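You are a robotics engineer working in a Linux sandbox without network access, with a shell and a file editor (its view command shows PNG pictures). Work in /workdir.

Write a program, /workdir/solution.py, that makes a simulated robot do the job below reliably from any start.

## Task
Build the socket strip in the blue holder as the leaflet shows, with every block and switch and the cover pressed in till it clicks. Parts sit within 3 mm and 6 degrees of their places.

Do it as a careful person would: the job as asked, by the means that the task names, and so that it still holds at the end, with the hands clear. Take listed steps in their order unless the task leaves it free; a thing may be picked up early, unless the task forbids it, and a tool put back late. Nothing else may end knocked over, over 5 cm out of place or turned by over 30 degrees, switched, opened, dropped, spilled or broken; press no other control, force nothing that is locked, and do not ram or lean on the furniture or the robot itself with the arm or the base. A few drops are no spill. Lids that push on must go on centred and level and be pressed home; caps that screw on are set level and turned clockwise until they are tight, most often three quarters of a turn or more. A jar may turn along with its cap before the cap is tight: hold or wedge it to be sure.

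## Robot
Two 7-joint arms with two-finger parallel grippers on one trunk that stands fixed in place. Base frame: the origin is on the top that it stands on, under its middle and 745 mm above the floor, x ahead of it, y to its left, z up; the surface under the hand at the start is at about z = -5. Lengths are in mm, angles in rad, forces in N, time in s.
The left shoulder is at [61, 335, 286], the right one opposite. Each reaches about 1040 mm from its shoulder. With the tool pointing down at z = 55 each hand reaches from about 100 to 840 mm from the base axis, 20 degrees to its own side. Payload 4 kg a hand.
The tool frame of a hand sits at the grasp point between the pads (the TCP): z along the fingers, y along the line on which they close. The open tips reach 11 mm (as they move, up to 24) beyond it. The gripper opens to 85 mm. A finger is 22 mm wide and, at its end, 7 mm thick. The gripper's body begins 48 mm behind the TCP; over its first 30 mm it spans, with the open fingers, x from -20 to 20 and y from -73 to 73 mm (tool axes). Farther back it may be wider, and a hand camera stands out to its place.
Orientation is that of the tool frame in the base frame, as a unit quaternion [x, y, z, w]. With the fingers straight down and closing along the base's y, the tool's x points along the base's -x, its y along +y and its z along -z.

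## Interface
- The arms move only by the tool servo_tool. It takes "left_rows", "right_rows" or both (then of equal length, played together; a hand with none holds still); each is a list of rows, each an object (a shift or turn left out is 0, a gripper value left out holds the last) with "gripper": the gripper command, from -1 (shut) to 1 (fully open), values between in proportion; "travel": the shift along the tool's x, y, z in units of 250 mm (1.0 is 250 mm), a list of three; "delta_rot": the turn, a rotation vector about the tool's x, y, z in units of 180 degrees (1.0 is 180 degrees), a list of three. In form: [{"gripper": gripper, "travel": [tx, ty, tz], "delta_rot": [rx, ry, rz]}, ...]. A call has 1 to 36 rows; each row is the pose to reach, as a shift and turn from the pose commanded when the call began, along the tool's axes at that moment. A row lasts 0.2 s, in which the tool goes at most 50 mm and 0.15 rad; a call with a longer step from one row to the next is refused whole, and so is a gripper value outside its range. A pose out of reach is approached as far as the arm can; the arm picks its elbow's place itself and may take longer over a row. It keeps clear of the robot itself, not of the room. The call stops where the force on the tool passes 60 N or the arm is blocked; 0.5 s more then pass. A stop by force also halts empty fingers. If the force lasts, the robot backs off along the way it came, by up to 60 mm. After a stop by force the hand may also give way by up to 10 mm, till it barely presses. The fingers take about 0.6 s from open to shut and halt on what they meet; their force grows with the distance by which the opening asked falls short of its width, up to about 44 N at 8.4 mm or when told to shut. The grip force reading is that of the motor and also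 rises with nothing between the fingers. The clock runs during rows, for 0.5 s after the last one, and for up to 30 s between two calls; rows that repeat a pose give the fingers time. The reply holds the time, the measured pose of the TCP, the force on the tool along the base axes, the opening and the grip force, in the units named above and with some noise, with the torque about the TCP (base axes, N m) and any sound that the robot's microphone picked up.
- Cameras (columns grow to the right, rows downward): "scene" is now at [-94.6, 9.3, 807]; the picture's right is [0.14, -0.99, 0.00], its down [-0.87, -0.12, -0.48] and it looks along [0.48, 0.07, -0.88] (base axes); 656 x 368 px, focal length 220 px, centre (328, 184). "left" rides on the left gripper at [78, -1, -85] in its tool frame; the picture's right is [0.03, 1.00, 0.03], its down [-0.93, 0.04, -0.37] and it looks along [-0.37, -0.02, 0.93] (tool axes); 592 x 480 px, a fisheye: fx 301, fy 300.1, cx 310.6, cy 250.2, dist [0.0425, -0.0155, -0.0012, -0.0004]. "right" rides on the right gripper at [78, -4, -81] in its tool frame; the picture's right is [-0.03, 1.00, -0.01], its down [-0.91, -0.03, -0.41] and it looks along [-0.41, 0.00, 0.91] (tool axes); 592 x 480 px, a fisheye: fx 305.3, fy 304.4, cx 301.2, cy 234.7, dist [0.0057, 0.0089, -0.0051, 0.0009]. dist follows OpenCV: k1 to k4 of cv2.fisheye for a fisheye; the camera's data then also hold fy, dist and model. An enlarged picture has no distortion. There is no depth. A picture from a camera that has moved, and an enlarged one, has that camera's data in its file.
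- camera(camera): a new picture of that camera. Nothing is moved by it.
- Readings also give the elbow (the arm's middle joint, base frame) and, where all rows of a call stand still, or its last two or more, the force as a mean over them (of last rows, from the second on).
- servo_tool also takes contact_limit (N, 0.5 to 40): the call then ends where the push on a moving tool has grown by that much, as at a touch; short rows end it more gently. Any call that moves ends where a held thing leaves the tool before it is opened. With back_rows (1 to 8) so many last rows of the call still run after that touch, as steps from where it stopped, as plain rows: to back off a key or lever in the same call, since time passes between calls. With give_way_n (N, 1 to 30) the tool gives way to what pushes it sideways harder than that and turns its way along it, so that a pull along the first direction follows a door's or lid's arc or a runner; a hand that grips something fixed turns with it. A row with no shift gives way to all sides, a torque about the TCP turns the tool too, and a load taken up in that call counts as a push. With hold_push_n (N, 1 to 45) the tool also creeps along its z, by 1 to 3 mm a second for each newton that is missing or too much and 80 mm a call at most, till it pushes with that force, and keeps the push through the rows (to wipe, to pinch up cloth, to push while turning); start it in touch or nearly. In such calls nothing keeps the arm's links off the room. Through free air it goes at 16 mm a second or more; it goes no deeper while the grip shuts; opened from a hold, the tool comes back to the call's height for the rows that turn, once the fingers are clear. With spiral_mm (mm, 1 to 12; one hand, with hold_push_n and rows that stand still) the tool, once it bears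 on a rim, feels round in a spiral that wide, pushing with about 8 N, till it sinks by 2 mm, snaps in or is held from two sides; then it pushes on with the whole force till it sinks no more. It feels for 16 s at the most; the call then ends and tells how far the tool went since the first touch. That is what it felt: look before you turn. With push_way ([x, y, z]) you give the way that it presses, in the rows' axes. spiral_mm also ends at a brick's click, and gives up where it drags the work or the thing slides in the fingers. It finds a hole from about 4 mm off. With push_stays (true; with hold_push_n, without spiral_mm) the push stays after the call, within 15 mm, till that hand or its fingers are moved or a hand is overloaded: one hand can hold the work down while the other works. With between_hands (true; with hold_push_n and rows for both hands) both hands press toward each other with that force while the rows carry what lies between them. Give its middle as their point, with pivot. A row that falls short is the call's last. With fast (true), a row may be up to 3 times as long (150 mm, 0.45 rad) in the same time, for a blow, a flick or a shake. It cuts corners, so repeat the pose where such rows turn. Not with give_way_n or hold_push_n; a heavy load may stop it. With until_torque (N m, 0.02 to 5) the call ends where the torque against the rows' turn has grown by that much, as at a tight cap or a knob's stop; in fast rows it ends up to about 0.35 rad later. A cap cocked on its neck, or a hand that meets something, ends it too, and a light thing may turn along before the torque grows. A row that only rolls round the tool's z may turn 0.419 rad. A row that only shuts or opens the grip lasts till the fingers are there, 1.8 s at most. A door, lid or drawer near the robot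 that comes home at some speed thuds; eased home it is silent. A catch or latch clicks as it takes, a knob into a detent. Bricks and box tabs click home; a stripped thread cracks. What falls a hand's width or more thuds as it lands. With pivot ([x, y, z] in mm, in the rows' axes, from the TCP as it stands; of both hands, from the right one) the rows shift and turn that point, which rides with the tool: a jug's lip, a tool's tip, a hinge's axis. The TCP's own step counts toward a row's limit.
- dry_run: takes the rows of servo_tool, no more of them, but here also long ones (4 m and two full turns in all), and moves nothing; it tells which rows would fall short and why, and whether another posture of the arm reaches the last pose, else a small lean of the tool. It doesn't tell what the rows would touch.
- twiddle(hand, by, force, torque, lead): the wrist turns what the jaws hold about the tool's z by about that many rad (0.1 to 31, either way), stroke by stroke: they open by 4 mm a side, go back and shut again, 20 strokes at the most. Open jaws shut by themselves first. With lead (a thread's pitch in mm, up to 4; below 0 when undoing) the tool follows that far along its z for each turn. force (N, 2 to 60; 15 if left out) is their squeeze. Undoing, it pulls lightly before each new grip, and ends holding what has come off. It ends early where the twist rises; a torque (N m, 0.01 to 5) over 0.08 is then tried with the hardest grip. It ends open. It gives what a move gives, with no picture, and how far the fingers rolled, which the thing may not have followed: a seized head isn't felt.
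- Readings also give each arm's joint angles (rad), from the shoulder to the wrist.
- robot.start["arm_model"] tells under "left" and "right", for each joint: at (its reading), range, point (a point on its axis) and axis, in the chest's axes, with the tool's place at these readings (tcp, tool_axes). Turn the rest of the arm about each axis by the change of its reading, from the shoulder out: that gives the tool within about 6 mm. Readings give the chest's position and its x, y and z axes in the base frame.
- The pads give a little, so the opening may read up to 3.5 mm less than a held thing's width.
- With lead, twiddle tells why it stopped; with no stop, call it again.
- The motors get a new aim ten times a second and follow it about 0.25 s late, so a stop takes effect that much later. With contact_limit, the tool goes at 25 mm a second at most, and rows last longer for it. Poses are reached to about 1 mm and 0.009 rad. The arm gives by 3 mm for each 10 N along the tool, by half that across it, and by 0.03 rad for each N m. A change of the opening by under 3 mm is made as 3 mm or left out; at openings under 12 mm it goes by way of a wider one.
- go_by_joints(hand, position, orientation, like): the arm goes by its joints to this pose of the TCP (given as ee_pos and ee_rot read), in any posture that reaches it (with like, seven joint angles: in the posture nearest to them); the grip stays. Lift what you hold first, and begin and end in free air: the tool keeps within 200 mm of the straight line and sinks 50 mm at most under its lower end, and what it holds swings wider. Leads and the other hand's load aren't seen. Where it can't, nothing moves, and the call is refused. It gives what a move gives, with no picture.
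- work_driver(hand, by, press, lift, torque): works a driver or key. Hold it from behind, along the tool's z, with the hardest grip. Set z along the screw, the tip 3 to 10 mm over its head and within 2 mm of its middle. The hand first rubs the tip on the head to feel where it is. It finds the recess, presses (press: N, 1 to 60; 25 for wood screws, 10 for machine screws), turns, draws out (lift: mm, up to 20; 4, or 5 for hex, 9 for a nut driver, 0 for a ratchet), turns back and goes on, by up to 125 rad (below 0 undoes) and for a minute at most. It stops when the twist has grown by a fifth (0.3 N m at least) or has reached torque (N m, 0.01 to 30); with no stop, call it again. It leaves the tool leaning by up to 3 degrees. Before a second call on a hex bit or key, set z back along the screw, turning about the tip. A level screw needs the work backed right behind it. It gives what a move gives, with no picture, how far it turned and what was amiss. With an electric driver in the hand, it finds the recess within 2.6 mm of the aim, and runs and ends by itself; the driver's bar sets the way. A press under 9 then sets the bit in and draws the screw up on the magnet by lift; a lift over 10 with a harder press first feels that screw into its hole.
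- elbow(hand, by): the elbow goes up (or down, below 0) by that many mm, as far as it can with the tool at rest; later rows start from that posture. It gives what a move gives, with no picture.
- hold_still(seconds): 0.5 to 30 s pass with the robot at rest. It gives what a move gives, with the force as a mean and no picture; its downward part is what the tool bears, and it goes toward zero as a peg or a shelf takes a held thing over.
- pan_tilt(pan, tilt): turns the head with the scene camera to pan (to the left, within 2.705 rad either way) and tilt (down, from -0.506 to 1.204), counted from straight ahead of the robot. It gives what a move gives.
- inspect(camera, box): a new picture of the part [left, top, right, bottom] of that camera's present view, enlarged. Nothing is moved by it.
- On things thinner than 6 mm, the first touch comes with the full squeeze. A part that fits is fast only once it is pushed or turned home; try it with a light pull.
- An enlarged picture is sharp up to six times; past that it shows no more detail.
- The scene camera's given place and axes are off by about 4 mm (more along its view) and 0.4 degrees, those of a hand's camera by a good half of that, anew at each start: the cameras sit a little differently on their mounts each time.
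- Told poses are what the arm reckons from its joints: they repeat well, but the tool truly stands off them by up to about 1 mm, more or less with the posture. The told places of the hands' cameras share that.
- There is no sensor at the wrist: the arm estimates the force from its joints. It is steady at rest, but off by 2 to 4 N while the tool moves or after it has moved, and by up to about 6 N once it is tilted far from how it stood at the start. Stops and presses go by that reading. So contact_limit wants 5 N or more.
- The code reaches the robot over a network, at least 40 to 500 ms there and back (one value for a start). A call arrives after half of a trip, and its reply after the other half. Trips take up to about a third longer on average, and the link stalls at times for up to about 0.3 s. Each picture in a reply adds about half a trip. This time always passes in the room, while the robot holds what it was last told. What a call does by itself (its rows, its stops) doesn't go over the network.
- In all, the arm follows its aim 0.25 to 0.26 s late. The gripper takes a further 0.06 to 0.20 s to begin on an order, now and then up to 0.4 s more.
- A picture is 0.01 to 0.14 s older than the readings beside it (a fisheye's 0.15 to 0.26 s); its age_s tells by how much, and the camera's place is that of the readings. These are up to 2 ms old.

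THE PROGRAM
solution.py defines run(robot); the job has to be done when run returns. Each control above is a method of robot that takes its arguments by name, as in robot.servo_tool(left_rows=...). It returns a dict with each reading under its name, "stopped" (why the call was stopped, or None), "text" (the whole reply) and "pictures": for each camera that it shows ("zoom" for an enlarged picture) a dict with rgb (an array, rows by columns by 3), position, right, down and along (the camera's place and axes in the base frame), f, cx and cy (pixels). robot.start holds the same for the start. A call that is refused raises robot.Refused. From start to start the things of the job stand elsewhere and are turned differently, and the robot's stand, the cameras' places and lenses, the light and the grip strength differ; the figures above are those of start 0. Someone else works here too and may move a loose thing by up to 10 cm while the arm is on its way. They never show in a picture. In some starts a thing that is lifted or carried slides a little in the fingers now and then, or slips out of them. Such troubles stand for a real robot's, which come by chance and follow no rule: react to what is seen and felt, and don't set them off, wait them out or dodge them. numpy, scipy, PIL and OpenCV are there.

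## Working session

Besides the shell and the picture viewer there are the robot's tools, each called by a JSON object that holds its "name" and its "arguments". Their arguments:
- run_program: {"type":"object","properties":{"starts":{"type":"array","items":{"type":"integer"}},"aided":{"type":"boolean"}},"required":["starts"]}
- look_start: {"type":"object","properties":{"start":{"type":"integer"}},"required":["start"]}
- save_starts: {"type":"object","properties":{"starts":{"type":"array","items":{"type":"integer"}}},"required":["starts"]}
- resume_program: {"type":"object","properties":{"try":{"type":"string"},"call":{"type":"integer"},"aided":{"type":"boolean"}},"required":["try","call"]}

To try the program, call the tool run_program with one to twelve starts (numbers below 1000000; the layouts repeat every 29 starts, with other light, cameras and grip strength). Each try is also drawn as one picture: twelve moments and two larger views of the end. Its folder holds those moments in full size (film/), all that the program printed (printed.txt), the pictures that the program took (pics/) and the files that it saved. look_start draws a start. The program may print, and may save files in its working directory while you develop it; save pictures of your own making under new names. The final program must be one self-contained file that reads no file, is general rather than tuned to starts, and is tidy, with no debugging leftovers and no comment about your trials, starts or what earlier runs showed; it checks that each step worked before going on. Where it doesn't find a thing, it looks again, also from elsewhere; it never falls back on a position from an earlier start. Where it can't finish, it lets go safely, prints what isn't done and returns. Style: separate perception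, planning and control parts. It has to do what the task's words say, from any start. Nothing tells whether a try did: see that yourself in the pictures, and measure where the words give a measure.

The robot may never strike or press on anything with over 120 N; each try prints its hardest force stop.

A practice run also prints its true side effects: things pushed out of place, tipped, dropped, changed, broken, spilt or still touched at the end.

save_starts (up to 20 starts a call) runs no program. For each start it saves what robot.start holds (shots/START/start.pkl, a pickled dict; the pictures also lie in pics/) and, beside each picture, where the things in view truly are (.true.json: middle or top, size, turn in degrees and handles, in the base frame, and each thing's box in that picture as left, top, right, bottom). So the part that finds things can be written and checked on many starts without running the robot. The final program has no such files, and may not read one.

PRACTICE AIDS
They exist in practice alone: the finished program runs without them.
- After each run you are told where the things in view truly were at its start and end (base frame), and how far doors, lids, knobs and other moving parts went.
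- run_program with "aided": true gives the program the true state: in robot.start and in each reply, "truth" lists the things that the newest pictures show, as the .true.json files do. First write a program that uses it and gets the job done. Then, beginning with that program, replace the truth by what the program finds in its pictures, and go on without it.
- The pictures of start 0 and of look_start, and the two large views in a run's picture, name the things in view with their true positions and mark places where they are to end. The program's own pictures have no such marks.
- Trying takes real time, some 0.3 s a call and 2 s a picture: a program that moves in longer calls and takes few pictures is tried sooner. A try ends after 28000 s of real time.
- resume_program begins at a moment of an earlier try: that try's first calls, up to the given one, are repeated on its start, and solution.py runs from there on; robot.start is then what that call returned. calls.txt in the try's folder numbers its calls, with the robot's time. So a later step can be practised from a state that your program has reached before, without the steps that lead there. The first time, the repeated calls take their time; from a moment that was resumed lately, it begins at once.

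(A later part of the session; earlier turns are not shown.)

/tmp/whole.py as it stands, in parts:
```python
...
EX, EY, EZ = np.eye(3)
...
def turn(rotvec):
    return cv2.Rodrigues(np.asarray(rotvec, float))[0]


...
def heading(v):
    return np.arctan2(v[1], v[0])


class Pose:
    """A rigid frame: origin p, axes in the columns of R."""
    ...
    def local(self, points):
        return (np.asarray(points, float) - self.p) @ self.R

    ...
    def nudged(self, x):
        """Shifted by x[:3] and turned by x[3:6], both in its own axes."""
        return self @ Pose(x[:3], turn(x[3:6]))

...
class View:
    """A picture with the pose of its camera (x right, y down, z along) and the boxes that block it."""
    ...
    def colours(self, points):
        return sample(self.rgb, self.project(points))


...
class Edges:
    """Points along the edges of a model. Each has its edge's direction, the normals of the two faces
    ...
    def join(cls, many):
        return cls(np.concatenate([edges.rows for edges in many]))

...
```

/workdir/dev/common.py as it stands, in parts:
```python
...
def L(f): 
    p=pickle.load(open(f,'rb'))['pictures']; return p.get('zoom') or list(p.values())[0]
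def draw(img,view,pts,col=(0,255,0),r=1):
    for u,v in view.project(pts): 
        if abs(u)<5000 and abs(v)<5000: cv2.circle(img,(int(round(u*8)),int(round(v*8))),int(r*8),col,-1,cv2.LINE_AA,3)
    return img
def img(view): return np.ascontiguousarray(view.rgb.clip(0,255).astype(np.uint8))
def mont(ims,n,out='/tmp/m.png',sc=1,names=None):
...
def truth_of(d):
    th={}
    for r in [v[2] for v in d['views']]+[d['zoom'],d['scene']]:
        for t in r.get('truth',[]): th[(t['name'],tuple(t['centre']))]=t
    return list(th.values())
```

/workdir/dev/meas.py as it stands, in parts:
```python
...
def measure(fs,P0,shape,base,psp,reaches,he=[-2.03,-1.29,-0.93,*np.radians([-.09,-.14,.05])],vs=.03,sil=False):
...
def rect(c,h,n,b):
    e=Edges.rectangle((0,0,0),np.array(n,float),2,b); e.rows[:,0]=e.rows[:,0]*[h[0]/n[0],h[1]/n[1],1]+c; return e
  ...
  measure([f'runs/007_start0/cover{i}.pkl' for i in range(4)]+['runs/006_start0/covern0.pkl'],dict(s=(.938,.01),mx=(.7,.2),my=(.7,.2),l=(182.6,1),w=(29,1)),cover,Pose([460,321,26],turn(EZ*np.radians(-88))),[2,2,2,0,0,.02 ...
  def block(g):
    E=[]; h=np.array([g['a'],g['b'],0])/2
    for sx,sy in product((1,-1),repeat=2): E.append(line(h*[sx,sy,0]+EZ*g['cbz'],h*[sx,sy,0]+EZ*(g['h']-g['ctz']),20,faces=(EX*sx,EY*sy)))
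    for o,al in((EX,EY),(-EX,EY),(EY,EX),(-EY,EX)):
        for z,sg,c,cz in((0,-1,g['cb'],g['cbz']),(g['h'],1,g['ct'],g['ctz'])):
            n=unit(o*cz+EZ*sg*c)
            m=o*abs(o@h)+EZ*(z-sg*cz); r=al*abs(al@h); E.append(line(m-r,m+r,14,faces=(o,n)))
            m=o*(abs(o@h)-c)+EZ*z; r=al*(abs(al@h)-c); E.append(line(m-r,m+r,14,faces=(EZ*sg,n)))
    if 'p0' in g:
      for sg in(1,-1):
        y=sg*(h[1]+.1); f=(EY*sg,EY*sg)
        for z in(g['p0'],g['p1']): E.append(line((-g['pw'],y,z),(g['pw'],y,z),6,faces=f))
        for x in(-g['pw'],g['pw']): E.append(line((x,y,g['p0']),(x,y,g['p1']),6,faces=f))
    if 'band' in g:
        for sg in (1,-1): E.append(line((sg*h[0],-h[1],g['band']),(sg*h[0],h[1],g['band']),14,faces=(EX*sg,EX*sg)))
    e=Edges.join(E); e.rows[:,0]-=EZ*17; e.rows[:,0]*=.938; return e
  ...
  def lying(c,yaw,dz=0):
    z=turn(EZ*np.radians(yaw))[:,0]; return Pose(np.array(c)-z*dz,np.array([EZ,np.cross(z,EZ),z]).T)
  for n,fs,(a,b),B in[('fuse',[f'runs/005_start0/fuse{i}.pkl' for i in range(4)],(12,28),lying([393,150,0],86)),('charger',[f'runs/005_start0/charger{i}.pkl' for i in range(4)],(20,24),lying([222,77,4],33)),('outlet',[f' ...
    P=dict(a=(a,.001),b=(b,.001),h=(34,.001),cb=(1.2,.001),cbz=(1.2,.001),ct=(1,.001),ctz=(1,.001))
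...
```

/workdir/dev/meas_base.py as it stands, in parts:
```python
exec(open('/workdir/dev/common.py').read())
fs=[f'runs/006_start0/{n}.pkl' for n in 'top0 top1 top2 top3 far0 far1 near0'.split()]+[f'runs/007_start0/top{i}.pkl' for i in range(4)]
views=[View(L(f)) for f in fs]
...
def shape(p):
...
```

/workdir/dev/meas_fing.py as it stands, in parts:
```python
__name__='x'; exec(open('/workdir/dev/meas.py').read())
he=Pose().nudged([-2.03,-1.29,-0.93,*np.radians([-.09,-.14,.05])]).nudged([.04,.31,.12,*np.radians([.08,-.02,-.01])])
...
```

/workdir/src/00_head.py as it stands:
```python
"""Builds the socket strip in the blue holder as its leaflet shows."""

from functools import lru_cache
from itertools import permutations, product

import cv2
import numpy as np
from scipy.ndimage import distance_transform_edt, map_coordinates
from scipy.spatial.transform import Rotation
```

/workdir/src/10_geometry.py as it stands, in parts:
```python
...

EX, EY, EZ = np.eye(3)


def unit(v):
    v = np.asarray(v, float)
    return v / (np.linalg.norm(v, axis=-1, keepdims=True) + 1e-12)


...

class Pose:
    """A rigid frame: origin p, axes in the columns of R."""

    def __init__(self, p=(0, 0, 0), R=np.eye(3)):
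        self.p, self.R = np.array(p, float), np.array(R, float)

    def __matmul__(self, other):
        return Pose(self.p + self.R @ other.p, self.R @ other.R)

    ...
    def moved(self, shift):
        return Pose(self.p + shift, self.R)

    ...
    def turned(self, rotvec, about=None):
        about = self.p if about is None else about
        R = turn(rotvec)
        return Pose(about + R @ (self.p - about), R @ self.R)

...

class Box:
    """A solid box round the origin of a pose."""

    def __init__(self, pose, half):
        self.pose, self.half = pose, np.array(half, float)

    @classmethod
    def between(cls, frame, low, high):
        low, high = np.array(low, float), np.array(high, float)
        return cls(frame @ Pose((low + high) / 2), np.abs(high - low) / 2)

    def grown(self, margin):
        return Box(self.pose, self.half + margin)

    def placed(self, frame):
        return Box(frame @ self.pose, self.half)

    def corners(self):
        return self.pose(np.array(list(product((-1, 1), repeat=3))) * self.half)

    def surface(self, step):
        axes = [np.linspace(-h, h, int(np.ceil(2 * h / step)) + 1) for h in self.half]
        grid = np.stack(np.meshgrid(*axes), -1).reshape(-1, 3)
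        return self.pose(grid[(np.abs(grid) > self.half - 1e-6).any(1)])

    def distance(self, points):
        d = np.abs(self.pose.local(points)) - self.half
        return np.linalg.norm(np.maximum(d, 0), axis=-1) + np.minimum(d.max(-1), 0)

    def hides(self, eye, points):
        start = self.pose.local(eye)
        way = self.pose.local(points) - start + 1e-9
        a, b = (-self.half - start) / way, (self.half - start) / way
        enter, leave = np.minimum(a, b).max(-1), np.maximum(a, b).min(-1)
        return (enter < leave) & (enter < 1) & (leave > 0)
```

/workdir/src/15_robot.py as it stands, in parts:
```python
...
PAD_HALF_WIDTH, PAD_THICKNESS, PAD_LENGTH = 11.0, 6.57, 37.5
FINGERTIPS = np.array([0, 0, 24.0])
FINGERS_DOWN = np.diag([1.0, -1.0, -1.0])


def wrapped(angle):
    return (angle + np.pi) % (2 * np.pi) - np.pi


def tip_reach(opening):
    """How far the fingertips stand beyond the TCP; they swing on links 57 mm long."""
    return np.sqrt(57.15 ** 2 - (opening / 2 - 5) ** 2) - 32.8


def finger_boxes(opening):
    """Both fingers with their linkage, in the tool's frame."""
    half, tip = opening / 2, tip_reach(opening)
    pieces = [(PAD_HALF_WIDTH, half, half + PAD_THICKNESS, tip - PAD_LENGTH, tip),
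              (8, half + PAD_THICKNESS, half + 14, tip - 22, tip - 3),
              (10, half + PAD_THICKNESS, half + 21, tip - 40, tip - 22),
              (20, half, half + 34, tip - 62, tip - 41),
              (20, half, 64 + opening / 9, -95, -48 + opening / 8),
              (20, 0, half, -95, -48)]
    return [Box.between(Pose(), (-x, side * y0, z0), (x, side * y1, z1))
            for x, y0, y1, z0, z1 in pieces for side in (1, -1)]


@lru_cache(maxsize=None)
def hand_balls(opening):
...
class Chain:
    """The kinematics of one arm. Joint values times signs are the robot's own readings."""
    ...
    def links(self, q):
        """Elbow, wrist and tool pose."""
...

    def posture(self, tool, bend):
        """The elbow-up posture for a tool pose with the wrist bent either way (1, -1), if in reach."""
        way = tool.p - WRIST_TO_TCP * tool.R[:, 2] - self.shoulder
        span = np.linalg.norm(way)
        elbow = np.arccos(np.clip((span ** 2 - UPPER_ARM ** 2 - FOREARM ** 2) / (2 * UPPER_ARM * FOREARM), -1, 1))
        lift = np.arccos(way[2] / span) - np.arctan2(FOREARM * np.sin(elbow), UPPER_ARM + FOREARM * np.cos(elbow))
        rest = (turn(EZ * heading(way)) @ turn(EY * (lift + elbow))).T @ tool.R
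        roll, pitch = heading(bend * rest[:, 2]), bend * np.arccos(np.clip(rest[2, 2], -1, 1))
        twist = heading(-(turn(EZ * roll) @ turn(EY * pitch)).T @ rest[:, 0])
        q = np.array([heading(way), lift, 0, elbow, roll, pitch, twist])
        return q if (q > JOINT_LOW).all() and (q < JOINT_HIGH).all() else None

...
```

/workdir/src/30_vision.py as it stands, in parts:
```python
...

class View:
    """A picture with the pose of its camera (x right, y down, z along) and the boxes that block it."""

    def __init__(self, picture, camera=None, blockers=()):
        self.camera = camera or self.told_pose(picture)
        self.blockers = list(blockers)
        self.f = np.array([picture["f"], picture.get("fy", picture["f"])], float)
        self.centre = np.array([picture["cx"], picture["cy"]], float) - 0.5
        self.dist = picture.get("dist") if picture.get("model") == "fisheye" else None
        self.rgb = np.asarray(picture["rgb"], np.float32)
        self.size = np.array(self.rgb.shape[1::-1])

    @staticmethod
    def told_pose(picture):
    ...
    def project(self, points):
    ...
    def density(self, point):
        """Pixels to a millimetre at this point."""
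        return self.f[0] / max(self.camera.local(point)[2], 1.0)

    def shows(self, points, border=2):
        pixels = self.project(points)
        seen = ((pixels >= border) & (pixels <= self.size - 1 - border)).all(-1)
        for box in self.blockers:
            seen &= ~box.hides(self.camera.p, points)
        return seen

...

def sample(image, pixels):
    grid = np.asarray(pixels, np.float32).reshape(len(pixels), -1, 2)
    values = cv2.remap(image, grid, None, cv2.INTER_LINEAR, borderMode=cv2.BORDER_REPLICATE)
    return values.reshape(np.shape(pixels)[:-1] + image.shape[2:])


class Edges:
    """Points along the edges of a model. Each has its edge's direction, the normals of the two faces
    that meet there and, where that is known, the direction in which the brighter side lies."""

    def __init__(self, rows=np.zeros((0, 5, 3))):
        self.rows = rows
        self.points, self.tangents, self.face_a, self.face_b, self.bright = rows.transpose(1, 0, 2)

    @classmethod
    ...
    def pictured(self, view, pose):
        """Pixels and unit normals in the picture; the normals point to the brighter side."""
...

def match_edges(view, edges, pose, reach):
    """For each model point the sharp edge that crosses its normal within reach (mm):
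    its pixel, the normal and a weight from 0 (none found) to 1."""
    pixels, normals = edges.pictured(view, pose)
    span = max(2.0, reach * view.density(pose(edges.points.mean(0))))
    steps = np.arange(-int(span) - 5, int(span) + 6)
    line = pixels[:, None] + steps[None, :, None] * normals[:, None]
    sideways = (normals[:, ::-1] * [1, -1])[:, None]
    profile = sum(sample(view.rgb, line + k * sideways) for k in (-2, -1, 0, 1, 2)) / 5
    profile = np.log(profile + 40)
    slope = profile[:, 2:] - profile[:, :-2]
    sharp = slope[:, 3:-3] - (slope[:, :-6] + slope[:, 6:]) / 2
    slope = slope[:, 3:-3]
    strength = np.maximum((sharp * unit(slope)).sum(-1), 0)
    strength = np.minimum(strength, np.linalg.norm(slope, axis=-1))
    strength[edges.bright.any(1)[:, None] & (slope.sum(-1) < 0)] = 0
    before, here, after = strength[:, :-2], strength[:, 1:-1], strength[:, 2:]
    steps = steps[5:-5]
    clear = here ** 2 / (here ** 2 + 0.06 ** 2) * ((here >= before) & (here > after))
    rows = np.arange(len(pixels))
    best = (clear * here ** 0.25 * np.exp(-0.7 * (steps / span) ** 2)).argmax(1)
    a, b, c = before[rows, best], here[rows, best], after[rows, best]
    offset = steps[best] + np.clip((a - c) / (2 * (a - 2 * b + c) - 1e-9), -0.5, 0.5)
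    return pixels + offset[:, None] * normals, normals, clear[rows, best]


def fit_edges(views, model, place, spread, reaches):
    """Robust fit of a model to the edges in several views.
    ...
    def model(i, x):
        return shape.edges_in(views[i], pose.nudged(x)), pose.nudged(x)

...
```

View /tmp/m.png

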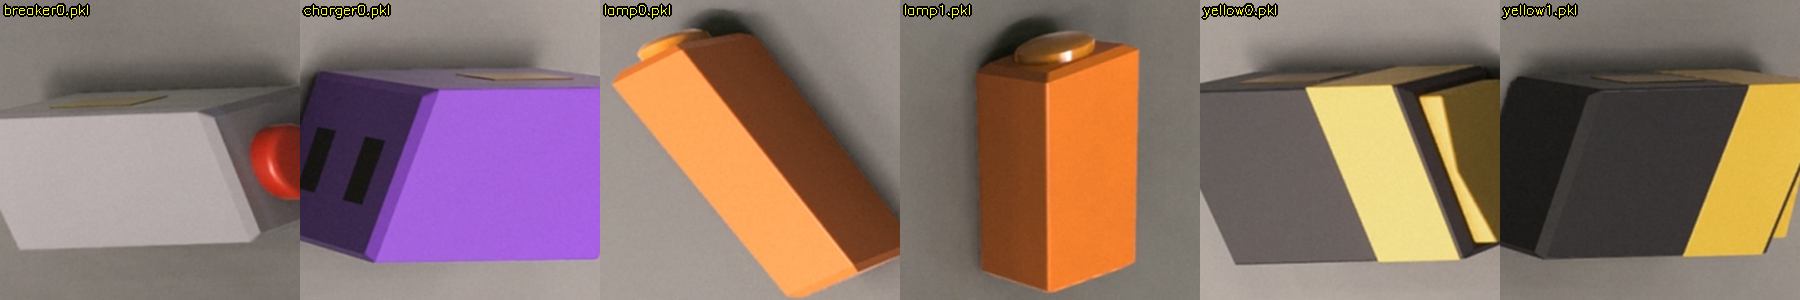

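```bash
cd /workdir; cat > /tmp/u.py <<'E'
__name__='x'; exec(open('/workdir/dev/meas.py').read())
src=open('dev/meas.py').read(); import textwrap
exec(textwrap.dedent(src[src.index('  def block'):src.index('  for n,fs')]))
R='runs/012_start0/'; out=[]
def unwrap(f,B,c,u,v,name):
    V=View(L(f)); he=HE if '012' not in f else [0]*6; V.camera=V.camera.nudged(he)
    a=np.arange(-200,200)/10; g=np.array(c,float)+a[None,:,None]*u-a[:,None,None]*v
    im=V.colours(B(g*.938)); im=(255*(im/255)**.6).astype(np.uint8).copy()
    for k in range(0,400,50): im[k,::5]=(0,255,0); im[::5,k]=(0,255,0)
    out.append(im)
HE=[-2.03,-1.29,-0.93,*np.radians([-.09,-.14,.05])]
for n,f,(a,b),c,yaws in[('charger',R+'charger0.pkl',(20,24),[222,77,4.2],[33]),('lamp',R+'lamp1.pkl',(12,12),[485,-109,0.4],range(0,360,15)),('breaker',R+'breaker0.pkl',(18,18),[471,102,3],[-153]),('yellow',R+'yellow0.pkl',(15,24),[378,-63,2],[-51]),('mains','runs/007_start0/mains1.pkl',(22,30),[399,567,5],range(0,180,15))]:
    P=dict(a=(a,.001),b=(b,.001),h=(34,.001),cb=(1.2,.001),cbz=(1.2,.001),ct=(1,.001),ctz=(1,.001)); best=None
    import io,contextlib
    for y in yaws:
        o=io.StringIO()
        with contextlib.redirect_stdout(o): im,B=measure([f],P,block,lying(c,y),[1,3,3,.2,0.0,.0],[5,4,3,2,1.5,1,.6],vs=.1,he=HE if '012' not in f else [0]*6)
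        sh=float(o.getvalue().split()[0])
        if best is None or sh>best[0]: best=(sh,B,im)
    sh,B,im=best; print(n,sh,B.p,np.degrees(heading(B.R[:,2])))
    z=1 if B.local(View(L(f)).camera.p)[2]>0 else -1
    unwrap(f,B,(0,0,17*z),EY,EX,n)
    if n in('lamp',): unwrap(f,B,(0,0,0),EY,EZ*z,n)
P=dict(a=(38,.001),b=(32,.001),h=(34,.001),cb=(1.2,.001),cbz=(1.2,.001),ct=(1,.001),ctz=(1,.001))
fs=[f'runs/005_start0/outlet{i}.pkl' for i in (1,)]; _,B=measure(fs,P,block,Pose([225,-19,11],turn(EZ*np.radians(-11))),[2,2,2,0,0,.1],[3,2,1.5,1,.6],vs=.1); unwrap(fs[0],B,(0,0,17),EY,EX,'')
P.update(a=(12,.001),b=(28,.001)); f='runs/010_start0/fusestood.pkl'; _,B=measure([f],P,block,Pose([300,60,10.7]),[2,2,1,0,0,.1],[3,2,1.5,1,.6],vs=.1); unwrap(f,B,(0,0,17),EY,EX,'')
P.update(a=(15,.001),b=(24,.001)); f='runs/005_start0/red0.pkl'; _,B=measure([f],P,block,lying([334,207,2],-47,1.4),[1,2,2,.1,0,0],[3,2,1.5,1,.6],vs=.1); unwrap(f,B,(5,0,5),EY,EZ,'')
def rack(g):
    E=[rect((0,0,g['z']),(g['l'],g['w']),(100,30),0)]
    for sg in(1,-1): E.append(rect((g['x%d'%sg],g['y%d'%sg],g['rz']),(130,1),(100,2),0))
    e=Edges.join(E); e.rows[:,0]*=.938; return e
im,B=measure([f'runs/006_start0/{n}.pkl' for n in 'rail0 rail1 rail2 rail3 railn0 top0 top1'.split()],{'z':(12,1),'l':(145,3),'w':(35,3),'rz':(24.2,1),'x1':(0,1),'x-1':(0,1),'y1':(17,1),'y-1':(-17,1)},rack,Pose([358,379.5,-5.3],turn(EZ*np.radians(-92.3))),[2,2,0,0,0,.01],[4,3,2,1.5,1,.6,.4])
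out+=[cv2.resize(im[0],(400,400))]
mont(out,5,sc=.95)
E
python3 /tmp/u.py
```

```text
charger 0.86 [220.05  77.73   3.91] 32.15507239671044
lamp 0.75 [ 483.12 -108.71    1.12] 7.7270011993319105
breaker 0.85 [468.95 102.97   2.45] -152.51903003293583
yellow 0.78 [377.35 -65.08   1.38] -51.17071945384901
mains 0.68 [398.34 567.03   5.69] 138.16229147790446
0.75 {'a': 38.0, 'b': 32.0, 'h': 34.0, 'cb': 1.2, 'cbz': 1.2, 'ct': 1.0, 'ctz': 1.0} [223.79 -19.51  10.74] [-0.   -0.    0.41]
0.95 {'a': 12.0, 'b': 28.0, 'h': 34.0, 'cb': 1.2, 'cbz': 1.2, 'ct': 1.0, 'ctz': 1.0} [298.6   60.91  10.65] [-0.   -0.   -0.49]
0.89 {'a': 15.0, 'b': 24.0, 'h': 34.0, 'cb': 1.2, 'cbz': 1.2, 'ct': 1.0, 'ctz': 1.0} [332.98 208.65   2.57] [ 0.11 -0.    0.  ]
0.9 {'z': 12.22, 'l': 144.79, 'w': 34.11, 'rz': 23.43, 'x1': -0.01, 'x-1': -0.48, 'y1': 16.96, 'y-1': -17.28} [358.51 378.99  -5.3 ] [ 0.    0.   -0.01]
```

View /tmp/m.png

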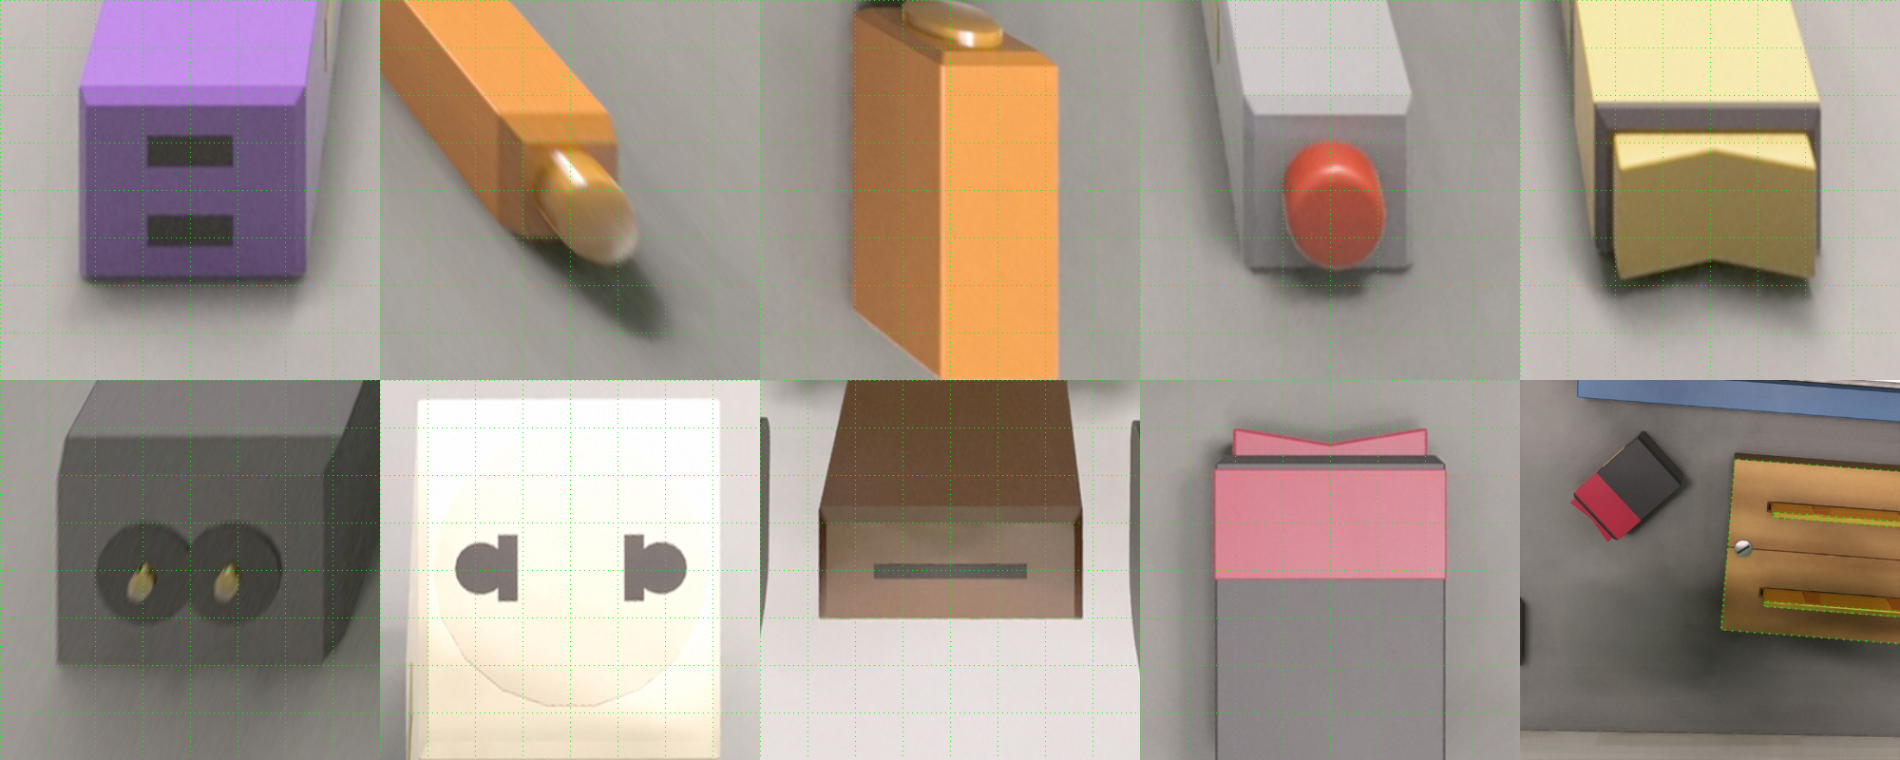

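```bash
cd /workdir; python3 - <<'E'
import re
g=open('src/10_geometry.py').read(); v=open('src/30_vision.py').read()
# Edges belongs with the geometry
a=v.index('class Edges:'); b=v.index('def match_edges')
v=v[:a]+v[b:]
a=g.index('class Box:')
g=g[:a]+'''class Box:
    """A solid box round the origin of a pose, padded all round by a radius."""

    def __init__(self, pose, half, radius=0.0):
        self.pose, self.half, self.radius = pose, np.array(half, float), radius

    @classmethod
    def between(cls, low, high):
        low, high = np.array(low, float), np.array(high, float)
        return cls(Pose((low + high) / 2), np.abs(high - low) / 2)

    @classmethod
    def capsule(cls, a, b, radius):
        way = np.subtract(b, a)
        return cls(Pose(a + way / 2, swing(EZ, unit(way))), EZ * np.linalg.norm(way) / 2, radius)

    def grown(self, margin):
        return Box(self.pose, np.maximum(self.half + margin, 0), self.radius)

    def scaled(self, scale):
        return Box(Pose(self.pose.p * scale, self.pose.R), self.half * scale)

    def placed(self, frame):
        return Box(frame @ self.pose, self.half, self.radius)

    def corners(self):
        return self.pose(np.array(list(product((-1, 1), repeat=3))) * (self.half + self.radius))

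    def surface(self, step):
        points = grid(*[np.linspace(-h, h, int(np.ceil(2 * h / step)) + 1) for h in self.half]).reshape(-1, 3)
        return self.pose(points[(np.abs(points) > self.half - 1e-6).any(1)])

    def distance(self, points):
        d = np.abs(self.pose.local(points)) - self.half
        return np.linalg.norm(np.maximum(d, 0), axis=-1) + np.minimum(d.max(-1), 0) - self.radius

    def hides(self, eye, points):
        start, half = self.pose.local(eye), self.half + self.radius
        way = self.pose.local(points) - start + 1e-9
        a, b = (-half - start) / way, (half - start) / way
        enter, leave = np.minimum(a, b).max(-1), np.maximum(a, b).min(-1)
        return (enter < leave) & (enter < 1) & (leave > 0)


class Edges:
    """Points along the edges of a model. Each has its edge's direction, the normals of the two faces
    that meet there and, where that is known, the direction in which the brighter side lies."""

    def __init__(self, rows=np.zeros((0, 5, 3))):
        self.rows = rows
        self.points, self.tangents, self.face_a, self.face_b, self.bright = rows.transpose(1, 0, 2)

    @classmethod
    def line(cls, a, b, step, faces=(EZ, EZ), bright=(0, 0, 0)):
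        a, b = np.array(a, float), np.array(b, float)
        count = max(1, int(round(np.linalg.norm(b - a) / step)))
        rows = np.tile(np.array([a, unit(b - a), *faces, bright], float), (count, 1, 1))
        rows[:, 0] += (np.arange(count)[:, None] + 0.5) / count * (b - a)
        return cls(rows)

    @classmethod
    def rectangle(cls, centre, half, step, bright=0):
        """A level rectangle; bright is 1 where the outside is the brighter side, -1 for the inside."""
        return cls.join(cls.line(a + centre, b + centre, step, bright=out * bright) for out, a, b in sides_of(half))

    @classmethod
    def rim(cls, z, half, step, slopes):
        """A level rectangle between two rings of faces whose normals rise at these angles."""
        return cls.join(cls.line(a + EZ * z, b + EZ * z, step, [out * np.cos(s) + EZ * np.sin(s) for s in slopes])
                        for out, a, b in sides_of(half))

    @classmethod
    def circle(cls, centre, radius, bright=0, raised=False):
        outs = [turn(EZ * angle)[:, 0] for angle in np.linspace(0, 2 * np.pi, 16, endpoint=False)]
        return cls(np.array([[centre + out * radius, np.cross(EZ, out), EZ, out if raised else EZ, out * bright]
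                             for out in outs]))

    @classmethod
    def join(cls, many):
        return cls(np.concatenate([edges.rows for edges in many]))

    def __getitem__(self, which):
        return Edges(self.rows[which])

    def __len__(self):
        return len(self.rows)

    def placed(self, pose, scale=1.0):
        rows = self.rows @ pose.R.T
        rows[:, 0] = (rows[:, 0] + pose.p) * scale
        return Edges(rows)

    def facing(self, eye):
        """The edges that face an eye; what is only drawn on a face must not be seen edge-on."""
        sight = unit(eye - self.points)
        front = np.maximum((sight * self.face_a).sum(1), (sight * self.face_b).sum(1))
        return self[front > 0.2 * (self.face_a == self.face_b).all(1)]


'''
g=g.replace('''class Pose:''','''def wrapped(angle):
    return (angle + np.pi) % (2 * np.pi) - np.pi


def swing(a, b):
    """The least turn that brings the direction a to b."""
    axis = np.cross(a, b)
    return turn(unit(axis) * np.arctan2(np.linalg.norm(axis), np.dot(a, b)))


def grid(xs, ys, zs):
    return np.stack(np.meshgrid(xs, ys, zs, indexing="ij"), -1).astype(float)


def sides_of(half):
    """Outward direction and both ends for each side of a level rectangle round the origin."""
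    for out, along in ((EX, EY), (-EX, EY), (EY, EX), (-EY, EX)):
        middle, arm = out * abs(out[:2] @ half), along * abs(along[:2] @ half)
        yield out, middle - arm, middle + arm


class Pose:''').replace('EX, EY, EZ = np.eye(3)\n','EX, EY, EZ = np.eye(3)\nQUARTER = np.pi / 2\n')
open('src/10_geometry.py','w').write(g)
r=open('src/15_robot.py').read()
r=r.replace('''def wrapped(angle):
    return (angle + np.pi) % (2 * np.pi) - np.pi


''','').replace('Box.between(Pose(), ','Box.between(')
r=r.replace('''@lru_cache''','''def pad_edges(opening):
    """The edges of the finger pads as the hand's own camera sees them, in the tool's frame."""
    tip, x, lines = tip_reach(opening - 0.4), PAD_HALF_WIDTH, []
    for side in (1, -1):
        inner, outer = side * opening / 2, side * (opening / 2 + PAD_THICKNESS)
        lines += [((x, inner, tip - 35), (x, inner, tip - 6), EY * side),
                  ((x, outer, tip - 35), (x, outer, tip - 6), EY * 0),
                  ((-x, inner, tip - 34), (-x, inner, tip - 6), -EX),
                  ((x, inner + side, tip - PAD_LENGTH), (x, outer - side, tip - PAD_LENGTH), EZ),
                  ((-7, inner, tip), (7, inner, tip), EZ)]
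    return Edges.join(Edges.line(a, b, 1.0, (-EZ, -EZ), bright) for a, b, bright in lines)


@lru_cache''')
r=r.replace('''FINGERS_DOWN = np.diag([1.0, -1.0, -1.0])
''','''FINGERS_DOWN = np.diag([1.0, -1.0, -1.0])
MAST = [Box.capsule((0, 0, 0), (0, 0, 55), 54), Box.between((-60, -28, 80), (73, 28, 108)),
        Box.capsule((-5, 0, 105), (-135, 0, 740), 22)]
''')
r=r.replace('''    def posture(self''','''    def stand(self, q):
        """Foot plate, column and upper arm as solids."""
        foot = self.shoulder * [1, 1, 0]
        return [Box(Pose(foot - 10 * EZ), (51, 51, 10)), Box.capsule(foot, self.shoulder, 48),
                Box.capsule(self.shoulder, self.links(q)[0], 62)]

    def solids(self, q):
        elbow, wrist, tool = self.links(q)
        return self.stand(q) + [Box.capsule(elbow, wrist, 60), Box.capsule(wrist, tool.p, 60),
                                Box.between((-60, -75, -180), (110, 75, 24)).placed(tool)]

    def posture(self''')
open('src/15_robot.py','w').write(r)
v=v.replace('''

def sample(image''','''
    def trace(self, edges, pose):
        """Pixels and unit normals of a model's edges; the normals point to the brighter side."""
        pixels = self.project(pose(edges.points))
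        along = unit(self.project(pose(edges.points + 0.5 * edges.tangents)) - pixels)
        normals = along[:, ::-1] * [1, -1]
        side = ((self.project(pose(edges.points + 0.5 * edges.bright)) - pixels) * normals).sum(1)
        return pixels, normals * np.where(side < 0, -1, 1)[:, None]


def sample(image''').replace('edges.pictured(view, pose)','view.trace(edges, pose)')
open('src/30_vision.py','w').write(v)
E
cat > src/20_kit.py <<'E'
# ======================================================================
# Models: the kit (nominal sizes in mm; its true scale is measured)
# ======================================================================

SWITCH_COLOURS = ("red", "yellow", "green", "blue")
POCKETS = ("mains", "fuse", "breaker", "lamp") + ("switch", "outlet") * 4 + ("charger",)
FOOTPRINTS = {"mains": (22, 30), "fuse": (12, 28), "breaker": (18, 18), "lamp": (12, 12),
              "switch": (15, 24), "outlet": (38, 32), "charger": (20, 24)}
BODY_PAINTS = {"mains": "black", "fuse": "brown", "breaker": "grey", "lamp": "orange",
               "switch": "black", "outlet": "cream", "charger": "purple"}
KNOBS = {"breaker": (5, 5, 3), "lamp": (4, 4, 1.6), "switch": (5.7, 10, 3)}
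BLOCK_TOP, CHAMFER, POCKET_WALL = 17.0, 1.1, 4.6
RAIL_HALF, COVER_HALF, RACK_HALF = (130, 1, 10), (182.8, 29.1, 16.5), (144.8, 34.1, 6.1)
DECK_HALF, HOLDER_HALF = (179.7, 26.05), (204.7, 40.8)
SLOT_Y, RACK_SLOT_Y, RACK_RAIL_Z = 22.2, 17.1, 7.5

# Heights in the base's frame, whose origin is the middle of its deck.
RIM_Z, FLOOR_Z, HOLDER_Z, TABLE_Z = 1.41, -10.4, -9.06, -18.3

LEAFLET_HALF_WIDTH, LEAFLET_HEIGHT, LEAFLET_LEAN = 210.0, 297.0, np.radians(30)
LEAFLET_SWITCH_SPOTS = [(44, y, 0) for y in (-93, -116, -139.5, -163)]

# Hue (degrees) with its tolerance, range of saturation, range of brightness against the table's.
PAINTS = {"red": (357, 13, 0.3, 1, 0.5, 9), "yellow": (54, 10, 0.35, 1, 0.6, 9),
          "green": (137, 18, 0.3, 1, 0.4, 9), "blue": (222, 18, 0.3, 1, 0.4, 9),
          "purple": (265, 13, 0.25, 1, 0.4, 9), "orange": (23, 11, 0.35, 1, 0.9, 9),
          "brown": (16, 13, 0.22, 1, 0.25, 1.05), "wood": (32, 13, 0.3, 1, 0.5, 9),
          "cream": (52, 30, 0.09, 0.4, 0.6, 9), "black": (0, 180, 0, 0.25, 0, 0.65),
          "grey": (0, 180, 0, 0.13, 0.55, 1.8), "white": (0, 180, 0, 0.18, 1.25, 9)}


class Shape:
    """What a thing looks like (edges, marks, dabs of paint) and the room it takes (solids, body first).

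    A dab is a point, the normal of its face and the name of a paint."""

    def __init__(self, solids, edges, dabs=(), marks=(), scale=1.0):
        self.solids = [box.scaled(scale) for box in solids]
        self.body, self.half = self.solids[0], self.solids[0].half
        self.marks = Edges.join([Edges(), *marks]).placed(Pose(), scale)
        self.edges = Edges.join([*edges, *marks]).placed(Pose(), scale)
        self.dabs = np.array([[*np.multiply(point, scale), *normal, list(PAINTS).index(paint)]
                              for point, normal, paint in dabs]).reshape(-1, 7)

    def solids_at(self, pose):
        return [box.placed(pose) for box in self.solids]

    def edges_in(self, view, pose, edges=None):
        eye = pose.local(view.camera.p)
        edges = (self.edges if edges is None else edges).facing(eye)
        return edges[~self.body.grown(-CHAMFER).hides(eye, edges.points) & view.shows(pose(edges.points))]

    def dabs_in(self, view, pose):
        points, normals = self.dabs[:, :3], self.dabs[:, 3:6]
        eye = pose.local(view.camera.p)
        facing = (unit(eye - points) * normals).sum(1) > 0.25
        return self.dabs[facing & ~self.body.grown(-CHAMFER).hides(eye, points) & view.shows(pose(points))]


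def pocket_middles():
    pitches = np.array([FOOTPRINTS[kind][0] + POCKET_WALL for kind in POCKETS])
    return np.cumsum(pitches) - pitches / 2 - pitches.sum() / 2


def pocket_outlines(z, margin):
    return [Edges.rectangle((x, 0, z), np.array(FOOTPRINTS[kind]) / 2 + margin, 3, bright=1)
            for x, kind in zip(pocket_middles(), POCKETS)]


def upright_edges(half, step):
    return [Edges.line(np.multiply(half, (x, y, -1)), np.multiply(half, (x, y, 1)), step, (EX * x, EY * y))
            for x, y in product((1, -1), repeat=2)]


def block_marks(kind, half):
    """The details that tell a block's top from its foot."""
    top = EZ * BLOCK_TOP
    marks = {
        "mains": [Edges.circle(top + EY * y, radius, bright) for y in (4.4, -4.4)
                  for radius, bright in ((5.3, 1), (1.4, -1))],
        "fuse": [Edges.rectangle(top, (0.75, 8), 1.5, bright=1)],
        "breaker": [Edges.circle(top + EZ * 2.6, 4.9, raised=True)],
        "lamp": [Edges.circle(top + EZ * 1.3, 3.7, raised=True)],
        "switch": [Edges.rim(4, half[:2], 3, (0, 0))],
        "outlet": [Edges.circle(top + EY * y, 3, bright=1) for y in (9.1, -9.1)],
        "charger": [Edges.rectangle(top + EX * x, (1.6, 4.5), 1.5, bright=1) for x in (4.2, -4.2)],
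    }[kind]
    contact = Edges.rectangle((0, 0, 0), (3, 5.5), 1.5)
    return marks + [contact.placed(Pose((0, side * half[1], -3.5), turn(-EX * side * QUARTER)))
                    for side in (1, -1) if kind != "lamp"]


def block_dabs(kind, colour, half):
    dabs = []
    for axis, side in product(range(3), (1, -1)):
        normal = np.eye(3)[axis] * side
        for a, b in product((-0.55, 0.55), repeat=2):
            point = np.insert([a, b], axis, side) * half
            dabs.append((point, normal, colour if colour and point[2] > 4 else BODY_PAINTS[kind]))
        if kind == "breaker":
            dabs += [(EZ * (BLOCK_TOP + 1.7) + normal * (3, 3, 1), normal, "red")] * 3
    return dabs


def block_shape(kind, colour, scale):
    half = np.array([*np.divide(FOOTPRINTS[kind], 2), BLOCK_TOP])
    edges = upright_edges(half - EZ * CHAMFER, 2)
    for end in (1, -1):
        edges += [Edges.rim(end * (BLOCK_TOP - CHAMFER), half[:2], 2, (0, end * QUARTER / 2)),
                  Edges.rim(end * BLOCK_TOP, half[:2] - CHAMFER, 2, (end * QUARTER / 2, end * QUARTER))]
    solids = [Box(Pose(), half)] + ([Box(Pose(EZ * BLOCK_TOP), KNOBS[kind])] if kind in KNOBS else [])
    return Shape(solids, edges, block_dabs(kind, colour, half), block_marks(kind, half), scale)


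def base_shape(scale):
    edges = pocket_outlines(0.3, 0.35) + [Edges.rectangle(EZ * 0, DECK_HALF, 4, bright=-1),
                                          Edges.rectangle(EZ * HOLDER_Z, HOLDER_HALF, 3)]
    edges += [Edges.rectangle((0, y, -0.9), (130.7, 1.35), 6, bright=1) for y in (SLOT_Y, -SLOT_Y)]
    dabs = [(point, EZ, "blue") for point in Edges.rectangle(EZ * HOLDER_Z, (198, 36.5), 25).points]
    solids = [Box(Pose(EZ * (TABLE_Z + top) / 2), (*half, (top - TABLE_Z) / 2))
              for half, top in ((DECK_HALF, 0), (HOLDER_HALF, HOLDER_Z))]
    return Shape(solids, edges, dabs, scale=scale)


def cover_shape(scale):
    *half, top = COVER_HALF
    edges = [Edges.rectangle(EZ * top, half, 3, bright=-1), Edges.rim(-top, half, 6, (0, -QUARTER))]
    dabs = [((x, y, top), EZ, "white") for x, y in product(pocket_middles(), (23, -23))]
    dabs += [((x, 0, top), EZ, "black") for x in pocket_middles()]
    return Shape([Box(Pose(), COVER_HALF)], edges, dabs, pocket_outlines(top, 0.7), scale)


def rail_shape(scale):
    *half, top = RAIL_HALF
    ends = [Edges.line((x, -0.7, top), (x, 0.7, top), 0.2) for x in (half[0], -half[0])]
    edges = [Edges.rim(top, half, 4, (0, QUARTER)), *upright_edges(RAIL_HALF, 2), *ends]
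    return Shape([Box(Pose(), RAIL_HALF)], edges, scale=scale)


def rack_shape(scale):
    *half, top = RACK_HALF
    dabs = [((x, y, top), EZ, "wood") for x, y in product(np.linspace(-138, 138, 12), (28, -28))]
    edges = [Edges.rectangle(EZ * top, half, 4), Edges.rim(-top, half, 4, (0, -QUARTER))]
    return Shape([Box(Pose(), RACK_HALF)], edges, dabs, scale=scale)


def leaflet_shape():
    """Origin in the middle of its foot, x up the sheet, z out of its face."""
    w, h = LEAFLET_HALF_WIDTH, LEAFLET_HEIGHT
    edges = [Edges.rectangle((h / 2, 0, 0), (h / 2, w), 6)]
    edges += [Edges.line((x, -w + 9, 0), (x, w - 9, 0), 12) for x in (7, 93, 180, 267)]
    edges += [Edges.line((93, y, 0), (267, y, 0), 12) for y in (-201, -100, 0, 101, 201)]
    prop = Box.between((0, -w, -h * np.sin(LEAFLET_LEAN) * 1.8), (h / 2, w, 0))
    return Shape([Box.between((0, -w, -60), (h, w, 0)), prop], edges)


E
python3 - <<'E'
v=open('/workdir/src/30_vision.py').read()
v=v.replace('''    def trace(self''','''    @cached_property
    def tones(self):
        """Hue, saturation and brightness, with the table's grey taken as neutral and as brightness 1."""
        rgb = cv2.GaussianBlur(self.rgb, (0, 0), 0.7) + 1
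        some = rgb[::4, ::4].reshape(-1, 3)
        some, grey = some[some.max(1) > 0.3 * np.percentile(some, 90)], np.ones(3)
        for tolerance in (0.25, 0.12, 0.08):
            tint = 1 - (some / grey).min(1) / (some / grey).max(1)
            grey = np.median(some[tint <= max(tolerance, np.percentile(tint, 10))], 0)
        return cv2.split(cv2.cvtColor(rgb / grey.astype(np.float32), cv2.COLOR_RGB2HSV))

    @cached_property
    def paints(self):
        """For each paint a map of how much each pixel looks like it, from 0 to 255."""
        hue, saturation, brightness = self.tones
        maps = []
        for middle, tolerance, dull, vivid, dark, light in PAINTS.values():
            excess = [(np.abs((hue - middle + 180) % 360 - 180) - tolerance) / 10,
                      (dull - saturation) / (0.6 * dull + 0.01), (saturation - vivid) / 0.12,
                      (dark - brightness) / 0.3, (brightness - light) / 0.3]
            maps.append(np.prod([np.clip(1 - e, 0, 1) for e in excess], 0))
        return (255 * np.array(maps)).astype(np.uint8)

    @cached_property
    def slopes(self):
        """For each direction a map of how clearly an edge faces that way, from 0 to 255."""
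        smooth = cv2.GaussianBlur(np.log(self.rgb + 40), (0, 0), 1.0)
        dx, dy = (cv2.Sobel(smooth, -1, *order, scale=0.125) for order in ((1, 0), (0, 1)))
        xx, xy, yy = (dx * dx).sum(-1), (dx * dy).sum(-1), (dy * dy).sum(-1)
        maps = []
        for angle in np.arange(DIRECTIONS) * np.pi / DIRECTIONS:
            across = xx * np.cos(angle) ** 2 + xy * np.sin(2 * angle) + yy * np.sin(angle) ** 2
            maps.append((across / (xx + yy + 0.01 ** 2)) ** 4)
        return (255 * np.array(maps)).astype(np.uint8)

    def evidence(self, slack):
        """Paint and edge maps in one stack, softened so that they forgive a miss by slack pixels."""
        slack = max(1, int(round(slack)))
        if slack not in self.softened:
            brush = cv2.getStructuringElement(cv2.MORPH_ELLIPSE, (slack + 1 | 1,) * 2)
            maps = [*self.paints, *(cv2.dilate(slope, brush) for slope in self.slopes)]
            self.softened = {slack: np.array([cv2.GaussianBlur(m, (0, 0), 0.5 * slack) for m in maps])}
        return self.softened[slack]

    def read(self, maps, channels, points):
        u, v = np.moveaxis(np.clip(self.project(points) + 0.5, 0, self.size - 1).astype(int), -1, 0)
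        return maps[channels.astype(int), v, u] / 255

    def trace(self''')
v=v.replace('''        self.size = np.array(self.rgb.shape[1::-1])
''','''        self.size = np.array(self.rgb.shape[1::-1])
        self.softened = {}
''').replace('class View:','DIRECTIONS = 8\n\n\nclass View:')
open('/workdir/src/30_vision.py','w').write(v)
h=open('/workdir/src/00_head.py').read().replace('import lru_cache','import cached_property, lru_cache'); open('/workdir/src/00_head.py','w').write(h)
E
cat > src/35_search.py <<'E'
# ======================================================================
# Perception: finding things
# ======================================================================

TABLE_LOW, TABLE_HIGH = np.array([-40, -620]), np.array([680, 780])


def table_places(step, z, low=TABLE_LOW, high=TABLE_HIGH):
    return grid(np.arange(low[0], high[0], step), np.arange(low[1], high[1], step), [z])[:, :, 0]


def yaws(step, span=2 * np.pi):
    return [turn(EZ * angle) for angle in np.arange(0, span - 1e-6, np.radians(step))]


def sharpest(views, point, count):
    showing = [view for view in views if view.shows(point[None], 15 * view.density(point))[0]]
    return sorted(showing, key=lambda view: -view.density(point))[:count]


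def paint_cover(views, paint, places):
    """For each place the largest share of a paint that any view shows there."""
    channel = np.array(list(PAINTS).index(paint))
    return np.max([view.read(view.paints, channel, places) * view.shows(places) for view in views], 0)


def placement_scores(view, shape, rests, places, slack):
    """How well the shape fits a view for each rest (a pose over the origin) at each of some close places."""
    middle = places.mean(0)
    maps = view.evidence(slack * view.density(view.camera(EZ * view.camera.p[2])))
    scores = np.zeros((len(rests), len(places)))
    for score, rest in zip(scores, rests):
        pose = rest.moved(middle)
        eye = pose.local(view.camera.p)
        edges = shape.edges.facing(eye)
        edges = edges[::int(len(edges) ** 0.6 / 6) + 1]
        dabs = shape.dabs[shape.dabs[:, 3:6] @ unit(eye) > 0.25]
        directions = np.round(heading(view.trace(edges, pose)[1].T) * DIRECTIONS / np.pi) % DIRECTIONS
        for channels, points in ((len(PAINTS) + directions, edges.points), (dabs[:, 6], dabs[:, :3])):
            if len(points):
                score += view.read(maps, channels, rest(points) + places[:, None]).mean(1) / 2
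    return scores


def rough_poses(views, shape, rests, places, slack, count):
    """The best few placements of a shape, each from another patch of the places."""
    found = []
    patches = np.unique(places[:, :2] // 70, axis=0, return_inverse=True)[1].ravel()
    for patch in np.unique(patches):
        near = places[patches == patch]
        chosen = sharpest(views, near.mean(0), 3)
        if chosen:
            scores = np.mean([placement_scores(view, shape, rests, near, slack) for view in chosen], 0)
            rest, place = np.unravel_index(scores.argmax(), scores.shape)
            found.append((scores.max(), rests[rest].moved(near[place])))
    return [pose for _, pose in sorted(found, key=lambda entry: -entry[0])[:count]]


def fit_level(views, shape, pose, reaches, rise=0.0):
    """Refines the pose of a thing that rests on a level top."""
    shift, swivel = 2 * reaches[0], 2 * reaches[0] / np.linalg.norm(shape.half)

    def posed(x):
        return pose.turned(EZ * x[3]).moved(x[:3])

    x, share = fit_edges(views, lambda i, x: (shape.edges_in(views[i], posed(x)), posed(x)),
                         lambda i, x, points: posed(x)(points), (shift, shift, rise, swivel), reaches)
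    return posed(x), share


def likeness(views, shape, pose):
    """From 0 to 1, how well both the outline and the colours in the views agree with a pose."""
    hits, colours = [[0.0]], [[0.5]]
    for view in views:
        edges, dabs = shape.edges_in(view, pose), shape.dabs_in(view, pose)
        if len(edges):
            hits.append(match_edges(view, edges, pose, 0.6)[2])
        colours.append(view.read(view.paints, dabs[:, 6], pose(dabs[:, :3])))
    return np.concatenate(hits).mean() * (0.2 + 0.8 * np.concatenate(colours).mean())


E
cat > /tmp/t.py <<'E'
exec(open('dev/common.py').read())
ims=[]
for s in range(12):
    d=pickle.load(open(f'runs/011_start{s}/survey.pkl','rb')); T=truth_of(d); t0=time.time()
    bl=MAST+Chain('left').solids(np.array(d['views'][-1][1]['left_joint angles'])*Chain('left').signs)
    v=View(d['zoom']['pictures']['zoom'],blockers=bl)
    pl=table_places(6,10); blue=cv2.GaussianBlur(paint_cover([v],'blue',pl),(0,0),6); sh=base_shape(1)
    P=rough_poses([v],sh,[Pose(R=R) for R in yaws(3,np.pi)],pl[blue>0.5*blue.max()],8,3); t1=time.time()
    lf=leaflet_shape()
    Q=rough_poses([v],lf,[Pose(R=turn(EZ*np.radians(a))@turn(EY*(LEAFLET_LEAN-QUARTER))) for a in range(-36,37,3)],table_places(9,-5,(350,-350),(700,630)).reshape(-1,3),6,3)
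    q,share=max((fit_level([v],lf,q,(12,8,5,3,2)) for q in Q),key=lambda r:r[1])
    print(s,P[0].p,q.p,share,t1-t0,time.time()-t1)
    im=draw(img(v),v,P[0](sh.edges.points),r=.5); ims.append(draw(im,v,q(lf.edges.points),(255,0,0)))
mont(ims,3,sc=.8)
E
python3 /tmp/t.py
```

```text
0 [266. 370.  10.] [533.99 204.35  -5.  ] 0.7687104294752318 0.5051133632659912 0.5932044982910156
1 [182. 304.  10.] [453.64 246.76  -5.  ] 0.5183753540164315 0.3654344081878662 0.6043646335601807
2 [254. 358.  10.] [514.31 152.8   -5.  ] 0.8604269352868568 0.4899790287017822 0.6086819171905518
3 [284. 376.  10.] [563.81 187.24  -5.  ] 0.6097868400141558 0.4595949649810791 0.6002171039581299
4 [248. 274.  10.] [488.15 124.53  -5.  ] 0.5994533135486888 0.6075022220611572 0.609337568283081
5 [266. 112.  10.] [545.9  -77.06  -5.  ] 0.7369016442204548 0.8820517063140869 0.6050832271575928
6 [182. 292.  10.] [471.36  82.54  -5.  ] 0.6049113403131161 0.5168464183807373 0.603989839553833
7 [248. 154.  10.] [543.41 -10.63  -5.  ] 0.6393609384936789 0.8591563701629639 0.604637622833252
8 [224. 274.  10.] [502.37 100.5   -5.  ] 0.6510188146570165 0.5821430683135986 0.604529619216919
9 [242. 232.  10.] [539.22  37.65  -5.  ] 0.7750596396301465 0.7058992385864258 0.6137797832489014
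10 [284. 388.  10.] [526.24 107.42  -5.  ] 0.5445230598147454 0.4615142345428467 0.6108541488647461
11 [272. 178.  10.] [544.17 -26.26  -5.  ] 0.5778806666976601 0.8200156688690186 0.6060934066772461
```

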